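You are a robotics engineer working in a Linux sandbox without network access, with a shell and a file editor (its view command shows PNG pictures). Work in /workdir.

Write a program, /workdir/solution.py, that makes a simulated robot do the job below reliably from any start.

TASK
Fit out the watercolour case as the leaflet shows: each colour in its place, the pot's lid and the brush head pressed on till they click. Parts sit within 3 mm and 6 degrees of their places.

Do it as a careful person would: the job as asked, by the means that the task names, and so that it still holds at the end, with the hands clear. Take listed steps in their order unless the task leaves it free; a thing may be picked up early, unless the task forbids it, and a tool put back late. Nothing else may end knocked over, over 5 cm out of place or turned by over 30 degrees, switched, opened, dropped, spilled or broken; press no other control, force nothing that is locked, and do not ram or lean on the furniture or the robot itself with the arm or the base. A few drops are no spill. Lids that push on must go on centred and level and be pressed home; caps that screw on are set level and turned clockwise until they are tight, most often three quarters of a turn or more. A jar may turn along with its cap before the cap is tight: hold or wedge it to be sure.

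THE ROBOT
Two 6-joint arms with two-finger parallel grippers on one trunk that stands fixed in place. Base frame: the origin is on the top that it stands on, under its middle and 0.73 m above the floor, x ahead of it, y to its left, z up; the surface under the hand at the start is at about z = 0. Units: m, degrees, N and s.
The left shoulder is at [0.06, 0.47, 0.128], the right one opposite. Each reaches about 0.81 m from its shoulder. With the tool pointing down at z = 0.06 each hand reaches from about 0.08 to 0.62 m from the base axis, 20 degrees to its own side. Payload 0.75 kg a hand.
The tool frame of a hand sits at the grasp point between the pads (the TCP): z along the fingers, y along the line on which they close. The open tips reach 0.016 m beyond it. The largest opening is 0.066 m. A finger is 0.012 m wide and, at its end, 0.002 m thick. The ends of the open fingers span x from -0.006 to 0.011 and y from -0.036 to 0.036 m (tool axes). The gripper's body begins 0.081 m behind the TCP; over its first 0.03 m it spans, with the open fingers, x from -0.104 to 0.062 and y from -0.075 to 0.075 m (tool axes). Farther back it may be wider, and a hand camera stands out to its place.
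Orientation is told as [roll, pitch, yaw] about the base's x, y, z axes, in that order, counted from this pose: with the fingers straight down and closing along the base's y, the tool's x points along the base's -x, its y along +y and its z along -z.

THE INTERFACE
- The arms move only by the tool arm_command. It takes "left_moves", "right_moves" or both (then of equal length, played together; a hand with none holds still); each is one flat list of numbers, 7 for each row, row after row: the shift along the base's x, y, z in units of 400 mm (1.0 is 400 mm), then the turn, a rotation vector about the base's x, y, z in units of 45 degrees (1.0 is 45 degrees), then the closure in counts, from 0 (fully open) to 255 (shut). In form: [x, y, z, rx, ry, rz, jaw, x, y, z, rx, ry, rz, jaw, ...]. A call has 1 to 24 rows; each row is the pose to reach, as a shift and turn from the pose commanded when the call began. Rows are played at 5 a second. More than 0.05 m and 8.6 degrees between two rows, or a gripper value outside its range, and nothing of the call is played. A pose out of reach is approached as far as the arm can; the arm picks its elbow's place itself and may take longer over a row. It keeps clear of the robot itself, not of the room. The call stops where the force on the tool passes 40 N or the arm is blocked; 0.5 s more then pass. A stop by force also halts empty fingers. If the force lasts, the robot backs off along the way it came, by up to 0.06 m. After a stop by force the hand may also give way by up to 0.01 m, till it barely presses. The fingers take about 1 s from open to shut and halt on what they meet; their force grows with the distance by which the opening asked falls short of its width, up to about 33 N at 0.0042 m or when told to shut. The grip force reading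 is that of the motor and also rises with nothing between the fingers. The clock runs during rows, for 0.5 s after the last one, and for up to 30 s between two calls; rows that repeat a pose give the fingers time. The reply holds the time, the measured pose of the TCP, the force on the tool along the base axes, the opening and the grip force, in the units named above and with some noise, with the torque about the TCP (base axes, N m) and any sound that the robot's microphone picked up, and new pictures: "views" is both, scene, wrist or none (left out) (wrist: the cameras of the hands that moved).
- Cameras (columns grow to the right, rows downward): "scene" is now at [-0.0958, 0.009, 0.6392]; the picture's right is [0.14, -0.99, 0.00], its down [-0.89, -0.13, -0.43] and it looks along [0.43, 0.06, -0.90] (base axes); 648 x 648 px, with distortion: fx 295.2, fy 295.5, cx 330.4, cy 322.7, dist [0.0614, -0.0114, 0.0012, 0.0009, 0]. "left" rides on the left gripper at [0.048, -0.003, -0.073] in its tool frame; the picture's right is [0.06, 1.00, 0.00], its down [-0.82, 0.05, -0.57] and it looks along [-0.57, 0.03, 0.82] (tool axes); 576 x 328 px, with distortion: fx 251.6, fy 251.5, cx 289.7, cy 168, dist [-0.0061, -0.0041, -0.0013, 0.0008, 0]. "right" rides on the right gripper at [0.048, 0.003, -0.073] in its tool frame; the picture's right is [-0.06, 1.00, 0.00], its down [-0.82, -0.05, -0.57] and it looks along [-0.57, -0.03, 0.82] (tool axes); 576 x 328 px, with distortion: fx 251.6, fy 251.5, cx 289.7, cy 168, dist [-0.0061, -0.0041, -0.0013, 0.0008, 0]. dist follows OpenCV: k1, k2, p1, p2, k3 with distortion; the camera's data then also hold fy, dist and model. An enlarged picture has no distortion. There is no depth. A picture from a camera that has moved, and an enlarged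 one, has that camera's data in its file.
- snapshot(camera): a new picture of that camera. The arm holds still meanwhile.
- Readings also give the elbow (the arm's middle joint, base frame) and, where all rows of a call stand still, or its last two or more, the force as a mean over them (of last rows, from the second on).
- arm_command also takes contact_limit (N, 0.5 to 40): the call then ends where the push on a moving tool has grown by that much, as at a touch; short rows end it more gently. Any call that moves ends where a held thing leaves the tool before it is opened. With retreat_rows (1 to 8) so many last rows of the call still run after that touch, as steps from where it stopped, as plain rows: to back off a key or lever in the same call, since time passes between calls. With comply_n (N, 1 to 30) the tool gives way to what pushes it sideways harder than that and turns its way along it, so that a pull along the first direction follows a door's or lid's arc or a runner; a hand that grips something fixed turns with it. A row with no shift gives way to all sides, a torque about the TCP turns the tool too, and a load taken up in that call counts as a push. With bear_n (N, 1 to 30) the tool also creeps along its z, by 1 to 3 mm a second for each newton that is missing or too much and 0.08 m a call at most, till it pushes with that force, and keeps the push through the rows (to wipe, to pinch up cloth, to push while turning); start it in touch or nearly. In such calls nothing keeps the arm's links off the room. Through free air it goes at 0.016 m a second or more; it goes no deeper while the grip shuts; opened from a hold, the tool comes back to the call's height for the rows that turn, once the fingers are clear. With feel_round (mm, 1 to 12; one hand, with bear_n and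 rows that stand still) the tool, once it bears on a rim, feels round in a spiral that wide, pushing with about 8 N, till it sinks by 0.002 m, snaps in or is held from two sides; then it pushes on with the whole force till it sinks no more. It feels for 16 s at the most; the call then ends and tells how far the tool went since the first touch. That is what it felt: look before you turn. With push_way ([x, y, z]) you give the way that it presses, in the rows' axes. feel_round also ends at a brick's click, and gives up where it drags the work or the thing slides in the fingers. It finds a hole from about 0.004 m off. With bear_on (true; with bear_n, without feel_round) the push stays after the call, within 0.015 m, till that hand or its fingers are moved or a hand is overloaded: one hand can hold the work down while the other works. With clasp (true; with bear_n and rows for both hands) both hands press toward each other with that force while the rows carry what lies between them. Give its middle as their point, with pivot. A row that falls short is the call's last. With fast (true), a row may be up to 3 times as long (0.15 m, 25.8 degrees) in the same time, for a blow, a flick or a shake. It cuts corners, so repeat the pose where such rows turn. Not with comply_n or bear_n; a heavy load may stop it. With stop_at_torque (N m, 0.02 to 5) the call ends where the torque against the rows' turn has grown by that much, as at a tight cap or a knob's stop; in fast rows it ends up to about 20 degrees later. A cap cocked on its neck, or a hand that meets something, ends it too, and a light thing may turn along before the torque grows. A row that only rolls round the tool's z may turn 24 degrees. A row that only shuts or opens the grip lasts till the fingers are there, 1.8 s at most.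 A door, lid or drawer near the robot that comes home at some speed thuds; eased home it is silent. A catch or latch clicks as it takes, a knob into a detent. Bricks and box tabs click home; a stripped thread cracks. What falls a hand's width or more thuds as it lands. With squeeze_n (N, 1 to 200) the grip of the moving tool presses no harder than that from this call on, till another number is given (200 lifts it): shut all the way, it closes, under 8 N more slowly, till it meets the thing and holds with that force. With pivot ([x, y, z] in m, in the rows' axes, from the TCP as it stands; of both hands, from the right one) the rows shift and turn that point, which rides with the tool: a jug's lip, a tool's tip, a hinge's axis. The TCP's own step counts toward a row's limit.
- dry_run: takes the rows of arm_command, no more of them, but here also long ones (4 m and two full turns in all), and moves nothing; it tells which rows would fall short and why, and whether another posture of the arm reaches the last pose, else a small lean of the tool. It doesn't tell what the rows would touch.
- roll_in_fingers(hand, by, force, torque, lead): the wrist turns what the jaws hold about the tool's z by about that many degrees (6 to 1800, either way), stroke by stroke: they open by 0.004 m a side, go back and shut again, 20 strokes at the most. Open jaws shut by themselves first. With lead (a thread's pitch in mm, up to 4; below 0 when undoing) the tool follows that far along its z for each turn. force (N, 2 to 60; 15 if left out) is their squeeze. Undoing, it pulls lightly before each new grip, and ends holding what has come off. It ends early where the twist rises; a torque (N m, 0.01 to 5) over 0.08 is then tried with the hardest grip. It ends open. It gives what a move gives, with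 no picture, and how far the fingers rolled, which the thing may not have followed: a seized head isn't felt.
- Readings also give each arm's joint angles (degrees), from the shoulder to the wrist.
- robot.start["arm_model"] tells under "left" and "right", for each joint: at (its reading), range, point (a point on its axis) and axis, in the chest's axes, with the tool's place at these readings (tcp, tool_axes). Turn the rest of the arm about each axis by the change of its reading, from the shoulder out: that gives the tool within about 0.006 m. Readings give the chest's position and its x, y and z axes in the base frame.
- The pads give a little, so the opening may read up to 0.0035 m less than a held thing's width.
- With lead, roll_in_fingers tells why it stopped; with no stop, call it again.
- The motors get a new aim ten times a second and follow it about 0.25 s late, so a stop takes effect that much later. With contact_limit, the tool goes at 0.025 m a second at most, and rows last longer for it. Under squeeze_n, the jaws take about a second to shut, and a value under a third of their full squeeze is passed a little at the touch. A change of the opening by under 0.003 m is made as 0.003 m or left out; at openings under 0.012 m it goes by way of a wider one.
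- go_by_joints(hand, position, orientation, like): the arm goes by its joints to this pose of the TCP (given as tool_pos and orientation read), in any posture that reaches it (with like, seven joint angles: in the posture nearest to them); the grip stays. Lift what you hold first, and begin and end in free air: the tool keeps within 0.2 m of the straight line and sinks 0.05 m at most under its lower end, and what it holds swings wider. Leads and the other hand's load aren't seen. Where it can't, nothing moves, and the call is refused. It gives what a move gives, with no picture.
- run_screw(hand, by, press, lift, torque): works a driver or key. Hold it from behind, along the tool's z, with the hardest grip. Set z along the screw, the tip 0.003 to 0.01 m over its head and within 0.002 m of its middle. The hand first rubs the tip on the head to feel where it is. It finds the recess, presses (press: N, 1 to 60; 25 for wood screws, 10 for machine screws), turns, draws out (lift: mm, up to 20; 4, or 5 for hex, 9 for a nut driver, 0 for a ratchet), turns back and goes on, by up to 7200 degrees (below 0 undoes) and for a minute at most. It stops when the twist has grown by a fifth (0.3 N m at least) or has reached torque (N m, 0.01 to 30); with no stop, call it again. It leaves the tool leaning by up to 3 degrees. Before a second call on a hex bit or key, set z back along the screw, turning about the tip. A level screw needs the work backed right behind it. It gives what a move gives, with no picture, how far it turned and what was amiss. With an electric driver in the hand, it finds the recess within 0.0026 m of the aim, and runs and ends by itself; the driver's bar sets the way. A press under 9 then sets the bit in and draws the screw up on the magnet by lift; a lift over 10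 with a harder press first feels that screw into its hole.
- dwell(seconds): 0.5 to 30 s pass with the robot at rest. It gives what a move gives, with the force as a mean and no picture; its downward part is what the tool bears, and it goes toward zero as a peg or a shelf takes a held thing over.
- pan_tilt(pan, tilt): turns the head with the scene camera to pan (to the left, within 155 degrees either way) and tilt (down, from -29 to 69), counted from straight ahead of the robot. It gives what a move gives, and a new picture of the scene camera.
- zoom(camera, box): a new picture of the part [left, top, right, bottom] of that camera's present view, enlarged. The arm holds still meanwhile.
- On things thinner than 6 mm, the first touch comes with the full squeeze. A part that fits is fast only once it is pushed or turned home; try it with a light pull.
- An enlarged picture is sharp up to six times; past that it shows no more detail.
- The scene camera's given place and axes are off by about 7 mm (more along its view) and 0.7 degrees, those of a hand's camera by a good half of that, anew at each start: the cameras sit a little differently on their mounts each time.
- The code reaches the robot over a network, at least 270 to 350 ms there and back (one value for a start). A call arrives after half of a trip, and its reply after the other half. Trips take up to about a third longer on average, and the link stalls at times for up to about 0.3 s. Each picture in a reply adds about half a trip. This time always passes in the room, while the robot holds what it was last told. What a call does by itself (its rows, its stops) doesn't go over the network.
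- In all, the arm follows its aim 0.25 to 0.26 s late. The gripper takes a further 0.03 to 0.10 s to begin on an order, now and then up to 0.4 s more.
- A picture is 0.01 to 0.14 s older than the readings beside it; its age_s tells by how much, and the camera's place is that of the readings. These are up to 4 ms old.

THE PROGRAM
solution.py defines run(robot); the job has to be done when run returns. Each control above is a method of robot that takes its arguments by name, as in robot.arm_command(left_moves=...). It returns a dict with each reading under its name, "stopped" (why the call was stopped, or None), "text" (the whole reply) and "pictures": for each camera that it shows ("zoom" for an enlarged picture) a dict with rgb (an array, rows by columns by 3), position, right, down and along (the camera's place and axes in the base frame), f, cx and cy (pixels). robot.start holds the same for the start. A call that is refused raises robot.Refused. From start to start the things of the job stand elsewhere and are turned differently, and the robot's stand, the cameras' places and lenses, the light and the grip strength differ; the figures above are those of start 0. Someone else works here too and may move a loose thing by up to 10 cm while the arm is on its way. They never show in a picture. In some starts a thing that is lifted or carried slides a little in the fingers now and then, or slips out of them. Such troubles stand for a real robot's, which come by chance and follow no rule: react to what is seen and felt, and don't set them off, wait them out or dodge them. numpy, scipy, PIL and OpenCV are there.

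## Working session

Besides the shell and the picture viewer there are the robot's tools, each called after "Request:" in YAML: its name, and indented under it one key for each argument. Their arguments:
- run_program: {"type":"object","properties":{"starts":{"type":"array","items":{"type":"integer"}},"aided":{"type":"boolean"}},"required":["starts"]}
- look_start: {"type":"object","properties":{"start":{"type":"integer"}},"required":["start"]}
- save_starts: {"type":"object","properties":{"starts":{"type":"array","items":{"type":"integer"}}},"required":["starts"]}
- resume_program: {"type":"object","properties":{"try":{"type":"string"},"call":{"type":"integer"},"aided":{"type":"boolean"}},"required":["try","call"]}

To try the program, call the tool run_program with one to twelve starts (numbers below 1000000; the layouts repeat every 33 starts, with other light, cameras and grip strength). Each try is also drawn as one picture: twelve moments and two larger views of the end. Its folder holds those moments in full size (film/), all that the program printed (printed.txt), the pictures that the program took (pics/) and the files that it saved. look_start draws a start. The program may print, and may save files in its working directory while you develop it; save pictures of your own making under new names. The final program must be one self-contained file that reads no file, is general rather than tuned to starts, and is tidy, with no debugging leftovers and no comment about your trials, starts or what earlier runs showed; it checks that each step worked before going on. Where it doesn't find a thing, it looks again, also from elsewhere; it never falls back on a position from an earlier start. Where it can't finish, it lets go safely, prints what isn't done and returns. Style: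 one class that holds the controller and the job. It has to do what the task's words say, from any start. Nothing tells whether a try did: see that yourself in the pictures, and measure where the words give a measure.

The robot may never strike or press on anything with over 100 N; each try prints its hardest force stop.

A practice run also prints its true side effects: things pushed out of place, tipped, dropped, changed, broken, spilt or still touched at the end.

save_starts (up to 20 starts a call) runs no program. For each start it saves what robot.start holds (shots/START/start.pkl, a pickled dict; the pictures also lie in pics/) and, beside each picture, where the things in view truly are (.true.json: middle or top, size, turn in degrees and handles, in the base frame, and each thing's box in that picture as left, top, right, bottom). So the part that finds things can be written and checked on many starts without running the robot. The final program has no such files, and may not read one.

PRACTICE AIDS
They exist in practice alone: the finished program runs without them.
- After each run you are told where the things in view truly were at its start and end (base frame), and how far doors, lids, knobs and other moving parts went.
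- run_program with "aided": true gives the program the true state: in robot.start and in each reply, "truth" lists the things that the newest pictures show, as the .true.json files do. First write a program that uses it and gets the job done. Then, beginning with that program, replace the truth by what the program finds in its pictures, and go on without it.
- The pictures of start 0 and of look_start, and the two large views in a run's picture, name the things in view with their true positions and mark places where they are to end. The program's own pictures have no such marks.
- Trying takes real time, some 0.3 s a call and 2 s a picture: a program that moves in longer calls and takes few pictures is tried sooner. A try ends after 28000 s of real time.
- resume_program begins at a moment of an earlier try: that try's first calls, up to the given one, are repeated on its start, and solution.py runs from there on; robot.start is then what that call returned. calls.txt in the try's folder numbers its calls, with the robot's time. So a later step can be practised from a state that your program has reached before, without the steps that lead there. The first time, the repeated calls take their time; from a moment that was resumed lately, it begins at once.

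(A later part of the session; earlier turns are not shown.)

```bash
cd /workdir; cat src/e_job.py src/f_detect.py
```

```text
class Job:
    """The robot's controller and the job."""

    def __init__(self, robot):
        self.robot, self.time = robot, 0
        self.troubles = RuntimeError, ValueError, IndexError, cv2.error, robot.Refused
        self.arms = [self.make_arm(name) for name in ("left", "right")]
        self.lenses = dict(robot.start["pictures"])
        self.scene_pose = None
        self.casts = {}
        self.board = self.case = self.leaflet = None
        self.things, self.places, self.doubts, self.earlier, self.in_vain = [], [], [], [], []
        self.grasps = {model.name: grasps(model) for model in PARTS}
        self.random = np.random.default_rng(0)

    # ------------------------------------------------------------ moving

    def make_arm(self, name):
        start = self.robot.start
        arm = SimpleNamespace(name=name, jaw=0, bias=np.zeros(6), offsets=np.zeros(6), base=np.eye(4),
                              drift=np.eye(4), held=None, grasp=None, width=0,
                              parked=False, anchored=False, clicked=False,
                              links=arm_links(start["arm_model"][name], start["chest position"]))
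        self.read(arm, start)
        arm.aim = arm.q
        arm.stated_mount = inverse(forward(arm.links, arm.q)) @ camera_pose(start["pictures"][name])
        arm.mount = inverse(TIPS) @ arm.stated_mount
        return arm

    def read(self, arm, reply):
        rotation = Rotation.from_euler("xyz", reply[arm.name + "_orientation"], degrees=True)
        pose = rigid(rotation.as_matrix(), 1000 * np.array(reply[arm.name + "_tool_pos"])) @ DOWN
        arm.q = backward(arm.links, pose)
        arm.opening = 1000 * reply[arm.name + "_width"]
        self.time = reply["t"]
        arm.clicked |= any(sound in str(reply.get("heard")) for sound in ("snap", "click"))
        arm.force = np.array(reply.get(arm.name + "_mean force", reply[arm.name + "_contact_force"]))

    def tool(self, arm, q=None):
        """Where the tool truly is, by the calibration, when the joints read q."""
        bare = forward(arm.links, (arm.q if q is None else q) + arm.offsets)
        return arm.drift @ arm.base @ bare @ TIPS

    def joints(self, arm, tool):
        bare = inverse(arm.drift @ arm.base) @ tool @ inverse(TIPS)
        return backward(arm.links, bare) - arm.offsets

    def rows(self, arm, aims, jaw):
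        start = forward(arm.links, arm.aim)
        units = np.repeat([400, 45 * DEG], 3)
        rows = [[*(gap(pose, start) / units), jaw] for pose in forward(arm.links, aims)]
        return {arm.name + "_moves": np.ravel(rows).tolist()}

    def play(self, arm, aims, **options):
        """Plays these joint aims as rows, in as many calls as needed."""
        for first in range(0, len(aims), 24):
            part = aims[first:first + 24]
            reply = self.robot.arm_command(**self.rows(arm, part, arm.jaw), views="none", **options)
            self.read(arm, reply)
            arm.aim = part[-1]
            if reply["stopped"] or "out of reach" in reply["text"]:
                arm.aim, arm.anchored = arm.q + lead(arm.q, 0) + arm.bias, False
                raise RuntimeError(reply["stopped"] or "the %s hand can't get there" % arm.name)

    def move(self, arm, path, pace=40, free=True):
        """Moves through these joint angles at pace mm a row; in free air, it learns the aims' bias."""
        path, aims = np.vstack([arm.q, np.clip(path, *(POSTURE + [[-3 * DEG], [3 * DEG]]))]), [arm.aim]
        for start, goal in zip(path, path[1:]):
            heading = np.sign(goal - start) * (np.abs(goal - start) > 1e-6)
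            for q, share, step in ((start, 0.7, 40), (goal, 1, pace)):
                aim = q + lead(q, share * heading) + arm.bias
                poses = forward(arm.links, np.linspace(aims[-1], aim, 9))
                steps = np.array([gap(a, b) for a, b in zip(poses, poses[1:])]).reshape(8, 2, 3)
                count = int(8 * (np.linalg.norm(steps, axis=2) / [step, 8 * DEG]).max()) + 1
                aims += [*np.linspace(aims[-1], aim, count + 1)[1:]]
        self.play(arm, np.array([*aims[1:], aim]))
        if free and arm.anchored:
            arm.bias = arm.bias + 0.4 * np.clip(goal - arm.q, -DEG, DEG)
            arm.anchored = np.abs(arm.bias).max() < 1.5 * DEG
        elif free:
            arm.aim, arm.bias = arm.q + lead(arm.q, heading), np.zeros(6)
            arm.anchored = np.abs(goal - start).max() > 3 * DEG

    def slopes(self, arm, point):
        """How a frame that rides on the tool moves (6 rows) with each joint (6 columns)."""
        here = self.tool(arm) @ point
        nearby = self.tool(arm, arm.q + 1e-4 * np.eye(6)) @ point
        return np.array([gap(near, here) for near in nearby]).T / 1e-4

    def reach(self, arm, pose, tolerance=1.0, pace=12, tries=10, upright=0.7):
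        """Moves the tool straight to a pose, till it, or the foot of what it holds, is there.

        An error along the arc of the shoulder counts by the share upright.
        """
        levers, foot = (20, 20, 20), np.eye(4)
        if arm.held:
            model = arm.held.shape
            size, foot = model.half[:2].max(), inverse(arm.grasp) @ shift(-model.half[2] * Z)
            levers = max(size / 2, 8), max(size / 2, 8), 3 if model.is_round else 0.8 * size
        weights, left, stalls = np.diag([1, 1, upright, *levers]), np.inf, 0
        for _ in range(tries):
            start, slopes = self.tool(arm), self.slopes(arm, foot)
            weights[:2, 2] = -slopes[:2, 1] / slopes[2, 1]
            way, error = gap(pose, start), weights @ gap(pose @ foot, start @ foot)
            before, left = left, np.linalg.norm(error)
            if left < tolerance:
                break
            stalls += left > max(5, 0.75 * before)
            if stalls > 1:
                raise RuntimeError("the %s hand is held up" % arm.name)
            if left < 2.5:
                path = arm.q + thrifty_step(weights @ slopes, error)
            else:
                shares = np.linspace(0, 1, 2 + int(np.linalg.norm(way[:3]) / 40))[1:]
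                path = self.joints(arm, np.array([nudged(start, share * way) for share in shares]))
            self.move(arm, path, pace)

    def swung(self, arm, q, rise):
        """Joint angles that raise the tool by the shoulder alone, which scatters least sideways."""
        lever = np.linalg.norm((self.tool(arm, q)[:3, 3] - arm.links.shoulder)[:2])
        return q - np.eye(6)[1] * rise / lever

    def grip(self, arm, opening, **options):
        arm.jaw = float(np.clip(255 * (1 - opening / FULL_OPENING), 0, 255))
        self.play(arm, np.array([arm.aim] * 2), **options)

    def raised(self, arm, pose, height):
        """Joint angles for a tool pose lifted to a height, and drawn in where that is out of reach."""
        pose = shift(max(height - pose[2, 3], 0) * Z) @ pose
        inward = unit((arm.links.shoulder - pose[:3, 3]) * [1, 1, 0])
        q = self.joints(arm, shift(np.outer(np.arange(0, 200, 4), inward)) @ pose)
        return q[np.argmax(q[:, 2] > POSTURE[0, 2] - 4 * DEG)]

    def rise(self, arm, height):
        tool = self.tool(arm)
        self.move(arm, self.raised(arm, tool, tool[2, 3] + height), 8)

    def travel(self, arm, goal):
        """Takes the tool up, across and down to a pose, on the lowest way that is clear."""
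        arm.drift, arm.parked = np.eye(4), False
        start, points = self.tool(arm), gripper_points(arm.opening)
        if arm.held:
            load = carry(inverse(arm.grasp), arm.held.shape.hull)
            points = np.vstack([points, np.column_stack([load, np.zeros(len(load))])])
        obstacles, routes = self.obstacles(arm.held), []
        for height in min(start[2, 3], goal[2, 3]) + np.arange(0, 240, 12):
            first, last = self.raised(arm, start, height), self.raised(arm, goal, height)
            halfway = self.tool(arm, (first + last) / 2)
            inward = unit(([300, 0.6 * arm.links.shoulder[1], 0] - halfway[:3, 3]) * [1, 1, 0])
            for detour in (0, 120):
                route = [first, self.raised(arm, shift(detour * inward) @ halfway, height), last]
                poses = self.tool(arm, np.linspace(route[:2], route[1:], 25).reshape(-1, 6))
                room = min(clearance(poses, points, obstacles).min(), 16)
                routes.append((height + 0.3 * detour - 40 * room, route))
            if min(routes, key=lambda entry: entry[0])[0] < height - 40 * 16:
                break
        route = min(routes, key=lambda entry: entry[0])[1]
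        path = [arm.q]
        for q in [*route, self.joints(arm, goal)]:
            if np.abs(q - path[-1]).max() > 0.05 * DEG:
                path.append(q)
        self.move(arm, path[1:] or path, 30 if arm.held else 45)

    def park(self, arm):
        """Takes the arm out of the scene camera's view."""
        side = np.sign(arm.links.shoulder[1])
        pose = shift(arm.links.shoulder + [230, 110 * side, 130]) @ turn(Z, 25 * DEG * side) @ DOWN
        if self.case:
            self.travel(arm, self.tool(arm, backward(arm.links, pose)))
        else:
            self.move(arm, backward(arm.links, pose))
        arm.parked = True

    def make_room(self, worker):
        """Parks every arm but the one that is to work."""
        for arm in self.arms:
            if arm is not worker and not arm.parked:
                self.park(arm)

    # ------------------------------------------------------------ looking

    def zoom(self, camera, pose, points):
        """An enlarged picture from the camera, which stands at pose, that takes in these points."""
        lens = self.lenses[camera]
        size = np.array(lens["rgb"].shape[1::-1])
        local = carry(inverse(pose), points)
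        local[:, 2] = np.maximum(local[:, 2], 0.5 * np.abs(local[:, :2]).max(1))
        matrix = np.array([[lens["f"], 0, lens["cx"]], [0, lens["f"], lens["cy"]], [0, 0, 1]])
        pixels = cv2.projectPoints(local, np.zeros(3), np.zeros(3), matrix,
                                   np.array(lens.get("dist", np.zeros(5))))[0][:, 0]
        low, high = np.clip(pixels.min(0), 0, size), np.clip(pixels.max(0), 0, size)
        half = size / 2 * max(((high - low) / size).max(), 1 / 6)
        middle = np.clip((low + high) / 2, half, size - half)
        box = np.r_[middle - half, middle + half].round().astype(int).tolist()
        return self.robot.zoom(camera=camera, box=box)["pictures"]["zoom"]

    def scene_view(self, centre, half):
        corners = centre + grid((-1, 1), (-1, 1), (-1, 1)) * half
        return make_view(self.zoom("scene", self.scene_pose, corners), self.scene_pose)

    def hand_view(self, arm, points):
        picture = self.zoom(arm.name, self.tool(arm) @ arm.mount, points)
        arm.q = backward(arm.links, camera_pose(picture) @ inverse(arm.stated_mount))
        view = make_view(picture, self.tool(arm) @ arm.mount)
        sections = np.hstack([finger_corners(arm.opening, depth) for depth in (0, 70)])
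        for finger in carry(self.tool(arm), sections):
            hull = cv2.convexHull(project(view, finger).round().astype(np.int32))
            cv2.fillConvexPoly(view.free, hull, 0)
        view.free, view.shade = cv2.erode(view.free, np.ones((9, 9), np.uint8)), 0.45
        return view

    def find_case(self):
        """Finds the case and its board, and calibrates the scene camera on them."""
        middle, level = np.array([380, 60, 26.0]), leeway((50, 50, 0.01), (0.01, 0.01, 10))
        for pan, tilt in ((8, 58), (0, 62), (16, 54)):
            self.scene_pose = camera_pose(self.robot.pan_tilt(pan=pan, tilt=tilt)["pictures"]["scene"])
            view = self.scene_view(middle, (220, 330, 0))
            poses = shift(middle) @ turn(Z, DEG * np.arange(-30, 31, 2))
            scores, shifts = search(view, CASE.edges, poses, shift(middle), 200, 2.5, count=64)
            best = np.unravel_index(scores.argmax(), scores.shape)
            case = SimpleNamespace(shape=CASE, pose=shift(shifts[best[1:]]) @ poses[best[0]])
            view = self.scene_view(case.pose[:3, 3], (170, 420, 0))
            fit(view, [(case, level)], camera=leeway(10, 1), reaches=(5, 4, 3, 2))
            board = SimpleNamespace(shape=BOARD, pose=case.pose @ shift(-20 * Z))
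            fit(view, [(case, level), (board, level)], camera=leeway(10, 1), reaches=(5, 4, 3, 2, 2))
            self.scene_pose = view.pose
            view = self.scene_view(case.pose[:3, 3], (105, 145, 12))
            fit(view, [(case, level)], camera=leeway(1, 0.05), reaches=(5, 4, 3, 2))
            if case.match > 0.45:
                self.case, self.board, self.scene_pose = case, board, view.pose
                self.things, self.places = [board, case], places_in(case)
                self.balance(view, "scene")
                return self.find_leaflet()
        raise RuntimeError("the case is not to be seen")

    def find_leaflet(self):
        """Finds where along the back of the board the leaflet stands."""
        face = self.case.pose @ shift((195, 0, -26)) @ turn(Y, -60 * DEG) @ shift(LEAFLET.half[0] * X)
        pose = face @ shift(-LEAFLET.half[2] * Z)
        view = self.scene_view(face[:3, 3], (80, 400, 130))
        scores, shifts = search(view, LEAFLET.edges, pose[None], face, 180, 2.5, count=64)
        level = np.abs(shifts @ face[:3, 0]) < 15
        best = shifts[level][scores[0, level].argmax()]
        self.leaflet = SimpleNamespace(shape=LEAFLET, pose=shift(best) @ pose)

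    def follow_case(self):
        """Measures the case anew, as it can slide in its cleats, and moves its contents along."""
        view, before = self.scene_view(self.case.pose[:3, 3], (115, 155, 12)), self.case.pose
        starts = [before, *matches(view, self.case, 15, grid([0], [0], range(-3, 4)), others=self.things)]
        starts = [shift((before - start)[2, 3] * Z) @ start for start in starts]
        fit_best(view, self.case, starts, [(self.case, leeway((5, 5, 0.01), (0.01, 0.01, 2)))], self.things)
        if self.case.match < 0.35:
            self.case.pose = before
        for place in self.places:
            if place.thing:
                place.thing.pose = self.case.pose @ inverse(before) @ place.thing.pose

    # ------------------------------------------------------------ finding parts

    def supports(self):
        return [self.board, self.case] + [place.thing for place in self.places
                                          if place.thing and place.shape is CARRIER]

    def ground(self, points, margin=0.0):
        """Height of the table, the board, the case or a fitted carrier under these points."""
        height = np.zeros(points.shape[:-1])
        for thing in self.supports():
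            local = spin(inverse(thing.pose), points - thing.pose[:3, 3])
            over = (np.abs(local[..., :2]) < thing.shape.half[:2] + margin).all(-1)
            height[over] = thing.pose[2, 3] + thing.shape.half[2]
        return height

    def balance(self, view, camera):
        """Works out how white looks in a view, from the table, the board and the case."""
        pixels = grid(*[np.linspace(5, size - 5, 20) for size in view.free.shape[::-1]])
        eye, pixels = view.pose[:3, 3], pixels[in_sight(view, pixels)]
        rays = spin(view.pose, np.column_stack([(pixels - view.centre) / view.f, np.ones(len(pixels))]))
        low, high = (eye + rays * (level - eye[2]) / rays[:, 2:] for level in (12, 39))
        height = np.where(self.ground(high) > 20, self.ground(high), self.ground(low))
        colours = np.array([np.ones(3), SLATE, WOOD, np.ones(3)])[np.digitize(height, (6, 20, 41))]
        ratios = sample(view.smooth, pixels) / colours + 1e-3
        on_table = (np.abs(carry(inverse(self.case.pose), low)[:, :2]) < (200, 460)).all(1)
        ratios = ratios[on_table] if on_table.sum() > 60 else ratios
        cast = self.casts.setdefault(camera, np.median(ratios / ratios.mean(1, keepdims=True), 0))
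        level = ratios.mean(1)
        plain = np.argsort((ratios / cast).std(1) / level)[:len(level) * 2 // 3]
        view.white = cast * np.percentile(level[plain], 70)
        rim = carry(self.board.pose, grid((-1, 1), (-1, 1), [1])[[0, 1, 3, 2, 0]] * BOARD.half)
        for a, b in zip(rim, rim[1:]):
            points = np.linspace(a, b, 80)
            points = points[(points - view.pose[:3, 3]) @ view.pose[:3, 2] > 40]
            cv2.polylines(view.free, [project(view, points).round().astype(np.int32)], False, 0, 6)
        return view

    def vacant_seats(self, model):
        return [self.seat(place) for place in self.places
                if place.shape is model and place.base.thing and not place.thing]

    def settle(self, view, thing):
        """Slides a thing along its line of sight to where it rests best; returns the misfit."""
        place = thing.pose[:3, 3]
        ray = place - view.pose[:3, 3]
        hull = spin(thing.pose, thing.shape.hull)
        lows = np.arange(0, 96.0)
        places = place + np.outer((lows - hull[:, 2].min() - place[2]) / ray[2], ray)
        points = places[:, None] + hull
        sunk = (self.ground(points, -2) - points[..., 2]).max(1).clip(0)
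        flat = lies_flat(thing.pose)
        if flat:
            misfit = sunk + (lows - self.ground(places, 1)).clip(0)
        else:
            clear = points[..., 2] - self.ground(points, 2)
            raised = hull[:, 2] > hull[:, 2].min() + 8
            misfit = sunk + clear.min(1).clip(0) + 0.6 * clear[:, raised].min(1).clip(0)
        for seat in self.vacant_seats(thing.shape):
            away = np.linalg.norm(places - seat[:3, 3] - (0 if flat else 3) * Z, axis=1)
            misfit = np.where(away < (2 if flat else 4), away / 20 - 0.2, misfit)
        thing.pose = rigid(thing.pose[:3, :3], places[np.argmin(misfit - 0.001 * lows)])
        return misfit.min()

    def candidates(self, view, model, centre, extent):
        """Spots at which the picture may show this model, each with a merit and some rough poses."""
        cell = 3.0 if model is CARRIER else 2.0
        poses = attitudes(model, cell)
        upright = poses[:, 2, 2] > 0.999
        blocks = int(np.ceil(extent * max(model.half[2], 7) / view.pose[2, 3] / cell / 0.9))
        spots = []
        for offset in grid(*[(np.arange(blocks) * 2 + 1 - blocks) * extent / blocks] * 2):
            middle = np.r_[centre[:2] + offset, model.half[2]]
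            middle[2] += max(8, self.ground(middle[None])[0] - 4)
            scores, shifts = search(view, model.edges, shift(middle) @ poses, shift(middle),
                                    extent / blocks + cell, cell)
            scores[upright] *= 1.1
            best = scores.max(0)
            for i, j in np.argwhere((best == cv2.dilate(best, np.ones((7, 7)))) & (best > 0.36)):
                near = np.s_[max(i - 3, 0):i + 4, max(j - 3, 0):j + 4]
                local = scores[(slice(None), *near)].reshape(len(poses), -1)
                top = np.r_[np.argmax(local.max(1) * upright), np.argsort(-local.max(1))[:32]]
                rough = shift(middle + shifts[near].reshape(-1, 3)[local[top].argmax(1)]) @ poses[top]
                merit = local[top].max(1) * colour_fit(view, model, rough)
                chosen = np.unique(np.r_[0, 1 + np.argsort(-merit[1:])[:5]])
                spots.append(SimpleNamespace(view=view, merit=merit.max(), place=rough[merit.argmax(), :3, 3],
                                             poses=rough[chosen[merit[chosen] > 0.7 * merit.max()]]))
        return [spot for spot in spots if spot.merit > 0.25]

    def examine(self, view, model, pose, others, extent=3):
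        """Refines a rough pose, and rates (.score) how well the picture shows the model there."""
        thing = SimpleNamespace(shape=model, pose=pose, view=view, looks=0)
        scale = pixels_per_mm(view, pose[:3, 3])
        if lies_flat(pose):
            prior, turns = leeway((5, 5, 1), (0.7, 0.7, 10)), grid([0], [0], (-6, -3, 0, 3, 6))
        else:
            step = min(5, 100 / model.half.max())
            prior, turns = leeway((5, 5, 1.5), 10), step * grid(*[range(-2, 3)] * 3)
        self.settle(view, thing)
        thing.pose = matches(view, thing, extent, turns, others=others)[0]
        fit(view, [(thing, prior)], others, reaches=(round(1.5 + scale), 3, 2))
        misfit = self.settle(view, thing)
        fit(view, [(thing, prior)], others, reaches=(round(2.2 + scale / 3), 3, 2, 2))
        thing.paints = paint_misfits(view, thing, others) if model is PAN else 0
        colour = colour_fit(view, model, thing.pose[None], others)[0]
        thing.score = (thing.match * colour * min(1, thing.share + 0.3) - 0.03 * misfit
                       + 0.06 * (pose[2, 2] > 0.999) - 0.04 * (pose[2, 2] < -0.1))
        return thing

    def off_limits(self, place):
        """Whether a place lies off the table, in the leaflet or among the neighbour's work."""
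        across = carry(inverse(self.case.pose), place[None])[0, 1]
        _, y, z = carry(inverse(self.leaflet.pose), place[None])[0]
        return not -428 < across < 505 or (abs(y) < LEAFLET.half[1] and z < LEAFLET.half[2] + 3)

    def may_be_cell(self, pan):
        """Whether a pan may be just an empty cell of a carrier, which looks grey or unpainted."""
        colourless = min(pan.paints.max(1).min(), pan.paints[:, list(PAINTS).index("grey")].min()) < 0.7
        expected = any(thing.shape is PAN and apart(thing.pose, pan.pose) < 15 for thing in self.earlier)
        return colourless and not expected and self.ground(pan.pose[None, :3, 3], 8)[0] > 41

    def overlaps(self, view, place, things):
        """Whether, in a view, one of these things takes up a place."""
        eye, supports = view.pose[:3, 3], self.supports()
        loose = [thing for thing in things if all(thing is not support for support in supports)]
        return (covered(place[None] + 10 * unit(place - eye), eye, loose)[0]
                or any(np.linalg.norm(thing.pose[:3, 3] - place) < 10 for thing in loose))

    def detect(self, spots, model, count, others):
        """The things of this model at these spots that don't overlap any other, the best first."""
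        examined, kept = [], []
        for spot in sorted(spots, key=lambda spot: -spot.merit):
            sure = [thing for thing in examined if thing.score > model.sure]
            if len(examined) > 4 * count + 3 or (len(sure) >= count and len(examined) > count + 1):
                break
            if self.off_limits(spot.place) or self.overlaps(spot.view, spot.place, others + sure):
                continue
            thing = best_of(self.examine(spot.view, model, pose, others) for pose in spot.poses)
            variants = lookalikes(model, thing.pose) + [levelled(thing.pose)] * (not lies_flat(thing.pose))
            thing = best_of([thing] + [self.examine(spot.view, model, pose, others) for pose in variants])
            if model is PAN and self.may_be_cell(thing):
                thing.score *= 0.5
            examined.append(thing)
        for thing in sorted(examined, key=lambda thing: -thing.score):
            if thing.score > 0.3 and not self.overlaps(thing.view, thing.pose[:3, 3], others + kept):
                kept.append(thing)
        return kept

    def missing(self, model):
        """How many things of this model are still to be found."""
        wanted = max(1, sum(place.shape is model for place in self.places))
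        return wanted - sum(thing.shape is model for thing in self.things)

    def collect(self, tiles, extent):
        """Adds the missing things that these (view, centre) pairs show; returns the doubtful ones.

        A tipped thing is harder to see: it counts as found if it is likely from two sides.
        """
        doubtful = []
        for model in [model for model in PARTS if self.missing(model)]:
            spots = [spot for view, centre in tiles
                     for spot in self.candidates(view, model, centre, extent)]
            for thing in self.detect(spots, model, self.missing(model), self.things):
                twice = thing.pose[2, 2] < 0.99 and any(
                    other.shape is model and is_likely(other) and apart(other.pose, thing.pose) < 5
                    for other in self.doubts)
                if thing.score + 0.12 * twice > model.sure and self.missing(model):
                    self.things.append(thing)
                else:
                    doubtful.append(thing)
        self.doubts += doubtful
        return sorted(doubtful, key=lambda thing: -thing.score)

    def view_from_side(self, point, distance):
        """Aims a hand camera at a point, from a side that the scene camera misses; returns its arm."""
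        away, choices = unit((point - self.scene_pose[:3, 3]) * [1, 1, 0]), []
        for arm in self.arms:
            tools = self.viewpoints(arm, point, distance)
            sides = unit((tools @ arm.mount)[:, :3, 3] - point) @ away
            costs = self.strain(arm, tools) + 8 * np.abs(sides - 0.4) + self.random.uniform(0, 3, len(tools))
            choices += zip(costs, [arm] * len(tools), tools)
        _, arm, tool = min(choices, key=lambda choice: choice[0], default=(None,) * 3)
        if arm:
            self.make_room(arm)
            self.grip(arm, FULL_OPENING)
            self.travel(arm, tool)
        return arm

    def inspect(self, point, distance, follow_up=True):
        """Looks for the missing things around a point, and more closely at what is likely."""
        arm = self.view_from_side(point, distance)
        if arm:
            view = self.hand_view(arm, point + 0.45 * distance * grid((-1, 1), (-1, 1), [0]))
            for doubt in self.collect([(self.balance(view, arm.name), point)], 0.35 * distance)[:2]:
                if follow_up and is_likely(doubt) and self.missing(doubt.shape):
                    self.inspect(doubt.pose[:3, 3], 0.8 * distance, False)

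    def scan(self, x, extent, ys):
        """Searches two rows of squares, x before and behind the case's middle, with the scene camera."""
        tiles = [(self.balance(self.scene_view(centre, (extent + 30, extent + 30, 0)), "scene"), centre)
                 for centre in carry(self.case.pose, grid((-x, x), ys, [-11]))]
        return self.collect(tiles, extent)

    def survey(self):
        """Finds the loose parts with the scene camera; the hands' cameras settle what is doubtful."""
        self.make_room(None)
        self.follow_case()
        self.earlier, self.doubts = self.loose(), []
        self.things = [self.board, self.case] + [place.thing for place in self.places if place.thing]
        doubtful = self.scan(135, 135, (-300, -30, 240, 430))
        if any(self.missing(place.shape) for place in self.places):
            doubtful += self.scan(320, 70, (-350, -210, -70, 70, 210, 350))
        for hint in self.earlier + sorted(doubtful, key=lambda thing: -thing.score)[:12]:
            point = hint.pose[:3, 3]
            taken = any(apart(thing.pose, hint.pose) < 12 for thing in self.things)
            if hint.shape is not STAND and self.missing(hint.shape) and not taken:
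                self.inspect(point, 260 if hint.shape is CARRIER else 190)

    def look_around(self, place):
        """Searches the whole work area with the hands' cameras for the part that belongs in a place."""
        spots = grid((-230, -115, 0, 115, 230), np.arange(460, -400, -120), [-11])
        spots[:, :2] += self.random.uniform(-25, 25, 2)
        side = 1 if place.shape is PAN else -1
        for point in carry(self.case.pose, spots[np.argsort(-side * spots[:, 1], kind="stable")]):
            self.inspect(point, 240)
            if self.choose(place):
                return
        raise RuntimeError("the %s is not to be found" % place.name)
```

```bash
cd /workdir; cat src/i_handle.py src/j_run.py
```

```text
    # ------------------------------------------------------------ handling

    def look_at(self, arm, model, pose, margin):
        """A hand view of a model at a pose, with a level margin around it."""
        corners = grid((-1, 1), (-1, 1), (-1, 1)) * (model.half + margin * (1 - pose[2, :3] ** 2))
        return self.balance(self.hand_view(arm, carry(pose, corners)), arm.name)

    def refind(self, arm, thing):
        """Measures a loose thing with the hand camera; tells whether it is near where it was last seen."""
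        model, others = thing.shape, [other for other in self.things if other is not thing]
        view = self.look_at(arm, model, thing.pose, 22)
        poses = [thing.pose, *lookalikes(model, thing.pose)]
        if model is PAN:
            poses.append(thing.pose @ turn(X, np.pi))
        seen = best_of(self.examine(view, model, pose, others, 10) for pose in poses)
        plain = model.sure + 0.1
        if seen.score < plain or not lies_flat(seen.pose):
            spots = self.candidates(view, model, thing.pose[:3, 3], 20)
            rivals = [rival for rival in self.detect(spots, model, 1, others)
                      if rival.score > plain or abs(rival.pose[2, 2] - thing.pose[2, 2]) < 0.7]
            seen = best_of([seen, self.examine(view, model, levelled(seen.pose), others), *rivals])
        thing.score = seen.score
        if not is_likely(seen):
            return False
        if model is PAN:
            self.read_paint(view, thing, seen, others)
        thing.pose = nearest_twin(model, seen.pose, thing.pose)
        return True

    def read_paint(self, view, pan, seen, others):
        """Adds to what is known of a pan's paint; the paint's outline also tells which face has it."""
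        reverse = self.examine(view, PAN, seen.pose @ turn(X, np.pi), others)
        if abs(unit((view.pose - seen.pose)[:3, 3]) @ seen.pose[:3, 2]) > 0.6:
            seen.paints += 12 * np.clip([[-1], [1]] * np.array(seen.match - reverse.match), 0, 0.2)
        if seen.pose[:3, 2] @ pan.pose[:3, 2] < 0:
            turn_over(seen)
        pan.paints = np.minimum(pan.paints, pan.paints[::-1] + 1.5) + seen.paints

    def approach(self, thing, plan):
        """Brings the hand before a thing and looks at it."""
        arm, tool, obstacles = plan.arm, thing.pose @ plan.grasp, self.obstacles(thing)
        opening = next((opening for opening in np.minimum(plan.width + np.array([18, 13]), FULL_OPENING)
                        if clearance(tool[None], gripper_points(opening), obstacles) > 2), plan.width + 8)
        self.make_room(arm)
        self.grip(arm, opening)
        is_long = np.abs(thing.pose[:2, :3] * thing.shape.half).max() > 27
        standoff = 25 * X - 60 * Z if is_long else -32 * Z
        self.travel(arm, tool @ shift(standoff - self.standing_out(thing.shape, plan.grasp) * Z))
        if not self.refind(arm, thing):
            self.in_vain.append(tool)
            raise RuntimeError("the %s is not where it was" % thing.shape.name)
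        thing.looks += 1

    def standing_out(self, model, grasp):
        """How far a gripped thing reaches up between the fingers."""
        points = carry(inverse(grasp), model.hull)
        return -points[np.abs(points[:, 0]) < 14, 2].min()

    def take(self, thing, plan):
        """Grips a thing and lifts it."""
        arm, tool = plan.arm, thing.pose @ plan.grasp
        self.reach(arm, tool @ shift(-(5 + self.standing_out(thing.shape, plan.grasp)) * Z), 1.3)
        self.reach(arm, tool, 1.0, 6, 4)
        self.move(arm, arm.q)
        self.grip(arm, 0, squeeze_n=thing.shape.squeeze)
        off = gap(inverse(self.tool(arm)) @ thing.pose, inverse(plan.grasp))
        arm.grasp = inverse(nudged(inverse(plan.grasp), off * [1, 0, 1, 0, 1, 0]))
        arm.held, arm.width, thing.looks = thing, plan.width, 0
        if not plan.width - 7 < arm.opening < plan.width + 2.5:
            raise RuntimeError("the fingers closed to %.0f mm on the %s" % (arm.opening, thing.shape.name))
        self.reach(arm, shift(30 * Z) @ self.tool(arm), 5, 10)

    def measure_grasp(self, arm, others=()):
        """Finds how the held thing sits between the fingers."""
        thing = arm.held
        view = self.look_at(arm, thing.shape, self.tool(arm) @ inverse(arm.grasp), 12)
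        tool = self.tool(arm)
        before = thing.pose = tool @ inverse(arm.grasp)
        for extent, roll, pitch, depth in ((8, 2, 15, 6), (3, 1.5, 5, 3)):
            turns = spin(tool, grid((-roll, 0, roll), np.linspace(-pitch, pitch, 9), [0]))
            starts = [*matches(view, thing, extent, turns, np.linspace(-depth, depth, 5), others, 3),
                      *shift(spin(tool, grid((-1.5, 1.5), [0], (-1.5, 1.5)))) @ thing.pose, thing.pose]
            fit_best(view, thing, starts, [(thing, leeway((1.5, 0.5, 1), (0.7, 3, 0.7), tool))], others)
            if thing.match > 0.55 and apart(thing.pose, before) < 2:
                break
        if thing.match < 0.3:
            raise RuntimeError("the %s is not seen in the hand" % thing.shape.name)
        thing.pose = nearest_twin(thing.shape, thing.pose, before)
        arm.grasp = inverse(thing.pose) @ tool

    def register(self, arm, place):
        """Corrects the arm's calibration, for the moment, on what the hand camera shows around a place."""
        seat = self.seat(place)
        view = self.look_at(arm, place.shape, seat, 45)
        if arm.held:
            arm.held.pose = self.tool(arm) @ inverse(arm.grasp)
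        priors, few_marks = [(self.case, None)], place.shape is DISH or place.shape is BLOCK
        for other in self.places:
            distance = apart(self.seat(other), seat) if other.shape is PAN and other.thing else 0
            beside = 10 < distance < (80 if few_marks else 30)
            if other is place.base or beside:
                other.thing.pose = self.seat(other)
                degrees = (0.2, 0.2, 0.5) if other.shape is CARRIER else 1
                priors.append((other.thing, leeway((0.8, 0.8, 0.3), degrees)))
        latest, view.pose = view.pose, inverse(arm.drift) @ view.pose
        starts = [latest, view.pose]
        for thing, _ in priors[:4]:
            found = matches(view, thing, 9, grid([0], [0], (-1, 0, 1)), (-4, -2, 0, 2, 4), self.things, 3)
            starts += [*(thing.pose @ inverse(found) @ view.pose)]
        if few_marks:
            priors += [(carrier, None) for carrier in self.supports()[2:]]
        fit_best(view, view, starts, priors, self.things, leeway((3, 3, 1.2), (0.25, 0.25, 0.7)))
        arm.drift = view.pose @ inverse(latest) @ arm.drift

    def seat(self, place):
        return place.base.thing.pose @ place.seat

    def lower(self, arm, goal, height):
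        """Lowers the held thing, as far as it goes, to a height above a pose; returns its height."""
        self.move(arm, self.joints(arm, shift(height * Z) @ goal @ arm.grasp), 2.5, free=False)
        return self.height(arm, goal)

    def height(self, arm, goal):
        return (self.tool(arm) @ inverse(arm.grasp) - goal)[2, 3]

    def pushing_aim(self, arm, goal, force):
        """Joint aims under which the soft arm pushes the held thing straight down toward a pose."""
        q = self.joints(arm, shift(self.height(arm, goal) * Z) @ goal @ arm.grasp)
        give = -self.slopes(arm, inverse(arm.grasp))[2] / STIFFNESS
        return q + lead(q, np.array([0, 0.9, 0.9, 0, 0, 0])) + arm.bias + force * give

    def press(self, arm, goal):
        """Presses the held thing home, harder by steps, till it has clicked."""
        for force in range(6, 48, 4):
            if arm.clicked or arm.force[2] > 33:
                break
            if self.height(arm, goal) < -4:
                raise RuntimeError("the %s has missed its seat" % arm.held.shape.name)
            self.play(arm, np.linspace(arm.aim, self.pushing_aim(arm, goal, force), 3)[[1, 2, 2]])

    def let_go(self, arm):
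        thing, width = arm.held, max(arm.opening, arm.width)
        self.move(arm, arm.q, free=False)
        thing.pose, arm.held = self.tool(arm) @ inverse(arm.grasp), None
        self.grip(arm, width + 8)
        back = self.standing_out(thing.shape, arm.grasp)
        self.reach(arm, self.tool(arm) @ shift(-(back + 6) * Z), 3, 8, 2)
        self.reach(arm, self.tool(arm) @ shift(-30 * Z), 5, 20, 2)

    def put_down(self, arm, goal):
        """Sets the held thing down on a free spot."""
        self.travel(arm, shift(18 * Z) @ goal @ arm.grasp)
        self.measure_grasp(arm)
        self.reach(arm, shift(6 * Z) @ goal @ arm.grasp, 1.5)
        for height in (-3, -6, -9):
            if self.lower(arm, goal, height) > height + 2:
                break
        thing = arm.held
        self.let_go(arm)
        thing.pose = shift((goal - thing.pose)[2, 3] * Z) @ thing.pose

    def aim_at(self, arm, place, goal):
        """Looks at the held thing and at its place; returns the pose that it is to have there."""
        self.measure_grasp(arm)
        self.register(arm, place)
        goal = nearest_twin(place.shape, self.seat(place), goal)
        tool = (goal @ arm.grasp)[None]
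        room = clearance(tool, gripper_points(arm.width + 6), self.obstacles(arm.held))
        if room[0] < -2 or np.isinf(self.strain(arm, tool)[0]):
            raise RuntimeError("the %s sits badly in the hand" % place.name)
        return goal

    def plunge(self, arm, goal, place):
        """Lines the held thing up over the rim of its seat and dips it in by the shoulder."""
        rim = shift(place.depth * Z) @ goal
        if self.height(arm, rim) < 1.5:
            self.move(arm, self.swung(arm, arm.q, 4.5 - self.height(arm, rim)), 2.5, free=False)
        above = self.swung(arm, self.joints(arm, rim @ arm.grasp), np.clip(self.height(arm, rim), 2.5, 4.5))
        self.reach(arm, self.tool(arm, above), 0.4 + 0.2 * place.play, tries=6, upright=0.25)
        self.move(arm, self.swung(arm, arm.q, -4 - self.height(arm, rim)), 2.5, free=False)

    def rub(self, arm, goal, radius, centre):
        """Slides the held thing round on the rim, by the wrist alone, so that it can drop in.

        Returns the centre for the next round, which makes up for where this one has ended.
        """
        model = arm.held.shape
        foot = shift(-model.half[2] * Z)
        radii = radius + np.r_[-1.2, np.linspace(-0.7, 0, 16), -radius * np.array([0.3, 0.6, 1])]
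        angles = np.arange(len(radii)) * np.pi / 4
        spiral = centre + turn(Z, angles)[:, :2, 0] * radii[:, None]
        aims = np.tile(self.pushing_aim(arm, goal, 3.5), (len(radii), 1))
        aims[:, 3:5] += spiral @ np.linalg.inv(self.slopes(arm, inverse(arm.grasp) @ foot)[:2, 3:5]).T
        aims[:, 5] += (model is CARRIER) * 0.4 * DEG * radii * np.sin(1.5 * angles)
        self.play(arm, aims)
        astray = ((self.tool(arm) @ inverse(arm.grasp) - goal) @ foot)[:2, 3]
        return np.clip(centre - 0.7 * astray, -2.5, 2.5)

    def has_entered(self, arm, goal, place):
        return self.height(arm, goal) < place.depth - (2.7 if place.shape is CARRIER else 2)

    def push_home(self, arm, goal, place):
        """Takes the held thing down into the seat that it has entered; tells whether it gets there."""
        may_cock = place.shape.is_round and not place.snaps
        if may_cock:
            self.measure_grasp(arm, [self.case])
        for height in np.arange(place.depth - 7, -5, -4):
            if self.height(arm, goal) < 0.8 or self.lower(arm, goal, height) > height + 4:
                break
        if place.snaps:
            self.press(arm, goal)
            return arm.clicked or self.height(arm, goal) < 1
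        if may_cock:
            self.measure_grasp(arm, [self.case])
        lean = angle_between((self.tool(arm) @ inverse(arm.grasp))[:3, 2], goal[:3, 2])
        return self.height(arm, goal) < 3 and lean < 4 * DEG

    def put_in(self, arm, goal, place):
        """Puts the held thing into its place, by what the hand camera shows of both.

        Each failed attempt corrects the aim. The height at which the thing met the rim tells an
        error along the line of sight, and a thing that was half over its seat has tipped toward it.
        """
        self.travel(arm, shift((place.depth + 20) * Z) @ goal @ arm.grasp)
        goal = self.aim_at(arm, place, goal)
        self.reach(arm, shift((place.depth + 6) * Z) @ goal @ arm.grasp, 1.5)
        arm.clicked, correction, centre = False, np.zeros(3), np.zeros(2)
        for attempt in range(8):
            before, goal = arm.grasp, self.aim_at(arm, place, goal)
            tipped = spin(goal @ before @ inverse(arm.grasp), Z) * [1, 1, 0]
            if attempt and np.linalg.norm(tipped) * place.shape.half[:2].max() > 1:
                correction = correction + 1.2 * unit(tipped)
            scatter = (attempt > 1) * self.random.uniform(-1, 1, 6) * [1.2, 1.2, 0, 0, 0, 0.5 * DEG]
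            goal = shift(correction) @ nudged(goal, scatter)
            if not self.has_entered(arm, goal, place):
                self.plunge(arm, goal, place)
            if not self.has_entered(arm, goal, place):
                sight = (self.tool(arm) @ arm.mount - goal)[:3, 3] - (place.depth - place.shape.half[2]) * Z
                step = 0.7 * np.clip(self.height(arm, goal) - place.depth + 0.2, -1, 2) * sight / sight[2]
                correction, goal = correction + step, shift(step) @ goal
            for radius in (2.2, 3, 3.8, 4.6)[:attempt + 3]:
                if not self.has_entered(arm, goal, place):
                    centre = self.rub(arm, goal, radius, centre)
            if self.has_entered(arm, goal, place):
                if self.push_home(arm, goal, place):
                    place.clicked = arm.clicked
                    return self.let_go(arm)
                self.reach(arm, shift((place.depth + 6) * Z) @ goal @ arm.grasp, 1.5, 5)
        raise RuntimeError("the %s doesn't go in" % place.name)

    def sits(self, view, thing, place):
        """Measures a thing near a place, and tells whether it sits in it."""
        expected, others = thing.pose, self.things
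        seat = nearest_twin(thing.shape, self.seat(place), expected)
        starts = [*matches(view, thing, 5, others=others, count=2), expected, seat, *cocked(place, seat)]
        fit_best(view, thing, starts, [(thing, leeway((2, 2, 1), (1.5, 1.5, 3)))], others)
        if thing.match < 0.5:
            thing.pose = expected
            return False
        if place.shape is PAN:
            misfits = paint_misfits(view, thing, others)
            thing.paints = thing.paints + misfits
            if max(misfits[0, place.paint], thing.paints[0, place.paint] - thing.paints.min()) > 1.5:
                return False
        off = gap(nearest_twin(thing.shape, thing.pose, seat), seat) / (1 + place.snaps)
        proud = off[2] > min(0.3 + place.depth / 3, 2.4)
        if proud or np.linalg.norm(off[:2]) > 2.2 or np.linalg.norm(off[3:]) > 4 * DEG:
            return False
        thing.pose = self.seat(place)
        return True

    def check(self, arm, thing, place):
        """Looks whether a thing sits in its place, and notes the place as filled or vacant."""
        self.register(arm, place)
        view = self.look_at(arm, thing.shape, self.seat(place), 15)
        done = self.sits(view, thing, place) and (place.clicked or not place.snaps)
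        place.thing = thing if done else None
        return done

    # ------------------------------------------------------------ the job

    def loose(self):
        """The parts that are not in their places."""
        settled = [self.board, self.case] + [place.thing for place in self.places]
        return [thing for thing in self.things
                if thing.shape is not STAND and all(thing is not other for other in settled)]

    def choose(self, place):
        """The loose thing that belongs in a place, if it has been found."""
        loose = [thing for thing in self.loose() if thing.shape is place.shape]
        if place.shape is not PAN or not loose:
            return min(loose, key=lambda thing: apart(thing.pose, self.seat(place)), default=None)
        vacant = [other.paint for other in self.places if other.shape is PAN and not other.thing]
        misfits = np.array([thing.paints.min(0)[vacant] for thing in loose])
        for row, column in zip(*linear_sum_assignment(misfits)):
            rivals = np.sum(misfits[row] < misfits[row, column] + 1) - 1
            if vacant[column] == place.paint and (len(loose) == len(vacant) or not rivals):
                if loose[row].paints[:, place.paint].argmin():
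                    turn_over(loose[row])
                return loose[row]
        return None

    def nearest_to(self, thing, pose, room):
        """The loose thing that comes nearest to this one at a pose, if it leaves less than room."""
        hull = np.pad(thing.shape.hull, ((0, 0), (0, 1)))
        near = [(clearance(pose[None], hull, [other])[0], other)
                for other in self.loose() if other is not thing]
        least, other = min(near, key=lambda entry: entry[0], default=(room, None))
        return other if least < room else None

    def advance(self, place):
        """Makes one transfer: of the part that belongs in a place, or of one that is in its way."""
        if not self.choose(place):
            self.look_around(place)
        thing, seat = self.choose(place), self.seat(place)
        variety = np.clip(place.tries - 2, 0, 6)
        place.tries += 1
        plan = self.plan(thing, seat, variety)
        blocker = self.nearest_to(thing, seat, 1 if plan else 25)
        if not plan and not blocker:
            blocker = self.nearest_to(thing, thing.pose, 25)
        if blocker:
            thing, plan = blocker, self.plan(blocker, None, variety)
        if not plan:
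            raise RuntimeError("the fingers can't get at the %s" % place.name)
        planned = thing.pose
        self.approach(thing, plan)
        mistaken = not blocker and self.choose(place) is not thing
        shifted, turned = np.linalg.norm(gap(thing.pose, planned).reshape(2, 3), axis=1)
        if mistaken or shifted > 6 or turned > 6 * DEG * min(thing.looks, 4):
            return
        if not blocker and apart(thing.pose, seat) < 6 and self.check(plan.arm, thing, place):
            return
        self.take(thing, plan)
        if plan.final:
            self.put_in(plan.arm, plan.goal, place)
            self.check(plan.arm, thing, place)
        else:
            self.put_down(plan.arm, plan.goal)

    def free_hand(self, arm, gently=True):
        """Gets a hand clear after a step went wrong, and sets down what it still holds."""
        self.play(arm, np.array([arm.aim] * 4))
        if arm.held and arm.opening > arm.width - 7:
            if gently:
                self.rise(arm, 25)
                arm.held.pose = self.tool(arm) @ inverse(arm.grasp)
                self.put_down(arm, self.plan_rest(arm))
            else:
                self.let_go(arm)
        arm.held = None
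        self.grip(arm, min(arm.opening + 9, FULL_OPENING))
        self.rise(arm, 40)

    def recover(self):
        """Frees the hands, and looks at everything anew."""
        for attempt in range(5):
            try:
                for arm in self.arms:
                    if not arm.parked:
                        self.free_hand(arm, gently=attempt < 3)
                return self.survey()
            except self.troubles as trouble:
                self.note(trouble)
        raise RuntimeError("the hands can't get clear")

    def succeeds(self, step, *arguments):
        """Takes a step of the job, and recovers if it goes wrong."""
        try:
            step(*arguments)
            return True
        except self.troubles as trouble:
            self.note(trouble)
            self.recover()
            return False

    def fill(self, place):
        """Makes a few transfers toward filling a place."""
        for _ in range(4):
            due = place.base.thing and not place.thing and self.time < TIME_LIMIT
            if not due or not self.succeeds(self.advance, place):
                break

    def check_closely(self, place):
        """Takes a hand camera to a filled place to check it anew."""
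        place.thing.pose = self.seat(place)
        arm = self.view_from_side(place.thing.pose[:3, 3], 150)
        if arm:
            self.check(arm, place.thing, place)

    def review(self):
        """Looks over the case, first with the scene camera, and reopens the places that are wrong."""
        self.make_room(None)
        self.follow_case()
        filled = [place for place in self.places if place.thing]
        doubted = []
        for place in [place for place in filled if all(other.base is not place for other in filled)]:
            view = self.scene_view(self.seat(place)[:3, 3], place.shape.half.max() + 12)
            if not self.sits(self.balance(view, "scene"), place.thing, place):
                doubted.append(place)
        for place in doubted:
            self.check_closely(place)
        self.make_room(None)

    def note(self, trouble):
        print("Trying again:", trouble)

    def prepare(self):
        self.make_room(None)
        self.find_case()
        for arm in self.arms:
            self.calibrate(arm)
            self.park(arm)
        self.recover()

    def withdraw(self):
        """Lets go of everything and takes the hands away, as far as that can be done."""
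        for arm in self.arms:
            for gently in (True, False):
                try:
                    if self.case and not arm.parked:
                        self.free_hand(arm, gently)
                        self.park(arm)
                except self.troubles as trouble:
                    self.note(trouble)

    def run(self):
        try:
            self.prepare()
            for _ in range(4):
                for step in sorted({place.step for place in self.places}):
                    for place in 5 * [place for place in self.places if place.step == step]:
                        self.fill(place)
                if self.succeeds(self.review) and all(place.thing for place in self.places):
                    return print("The case is fitted out.")
        except self.troubles as trouble:
            print("Giving up:", trouble)
        self.withdraw()
        print("Not done:", ", ".join(place.name for place in self.places if not place.thing) or "anything")
```

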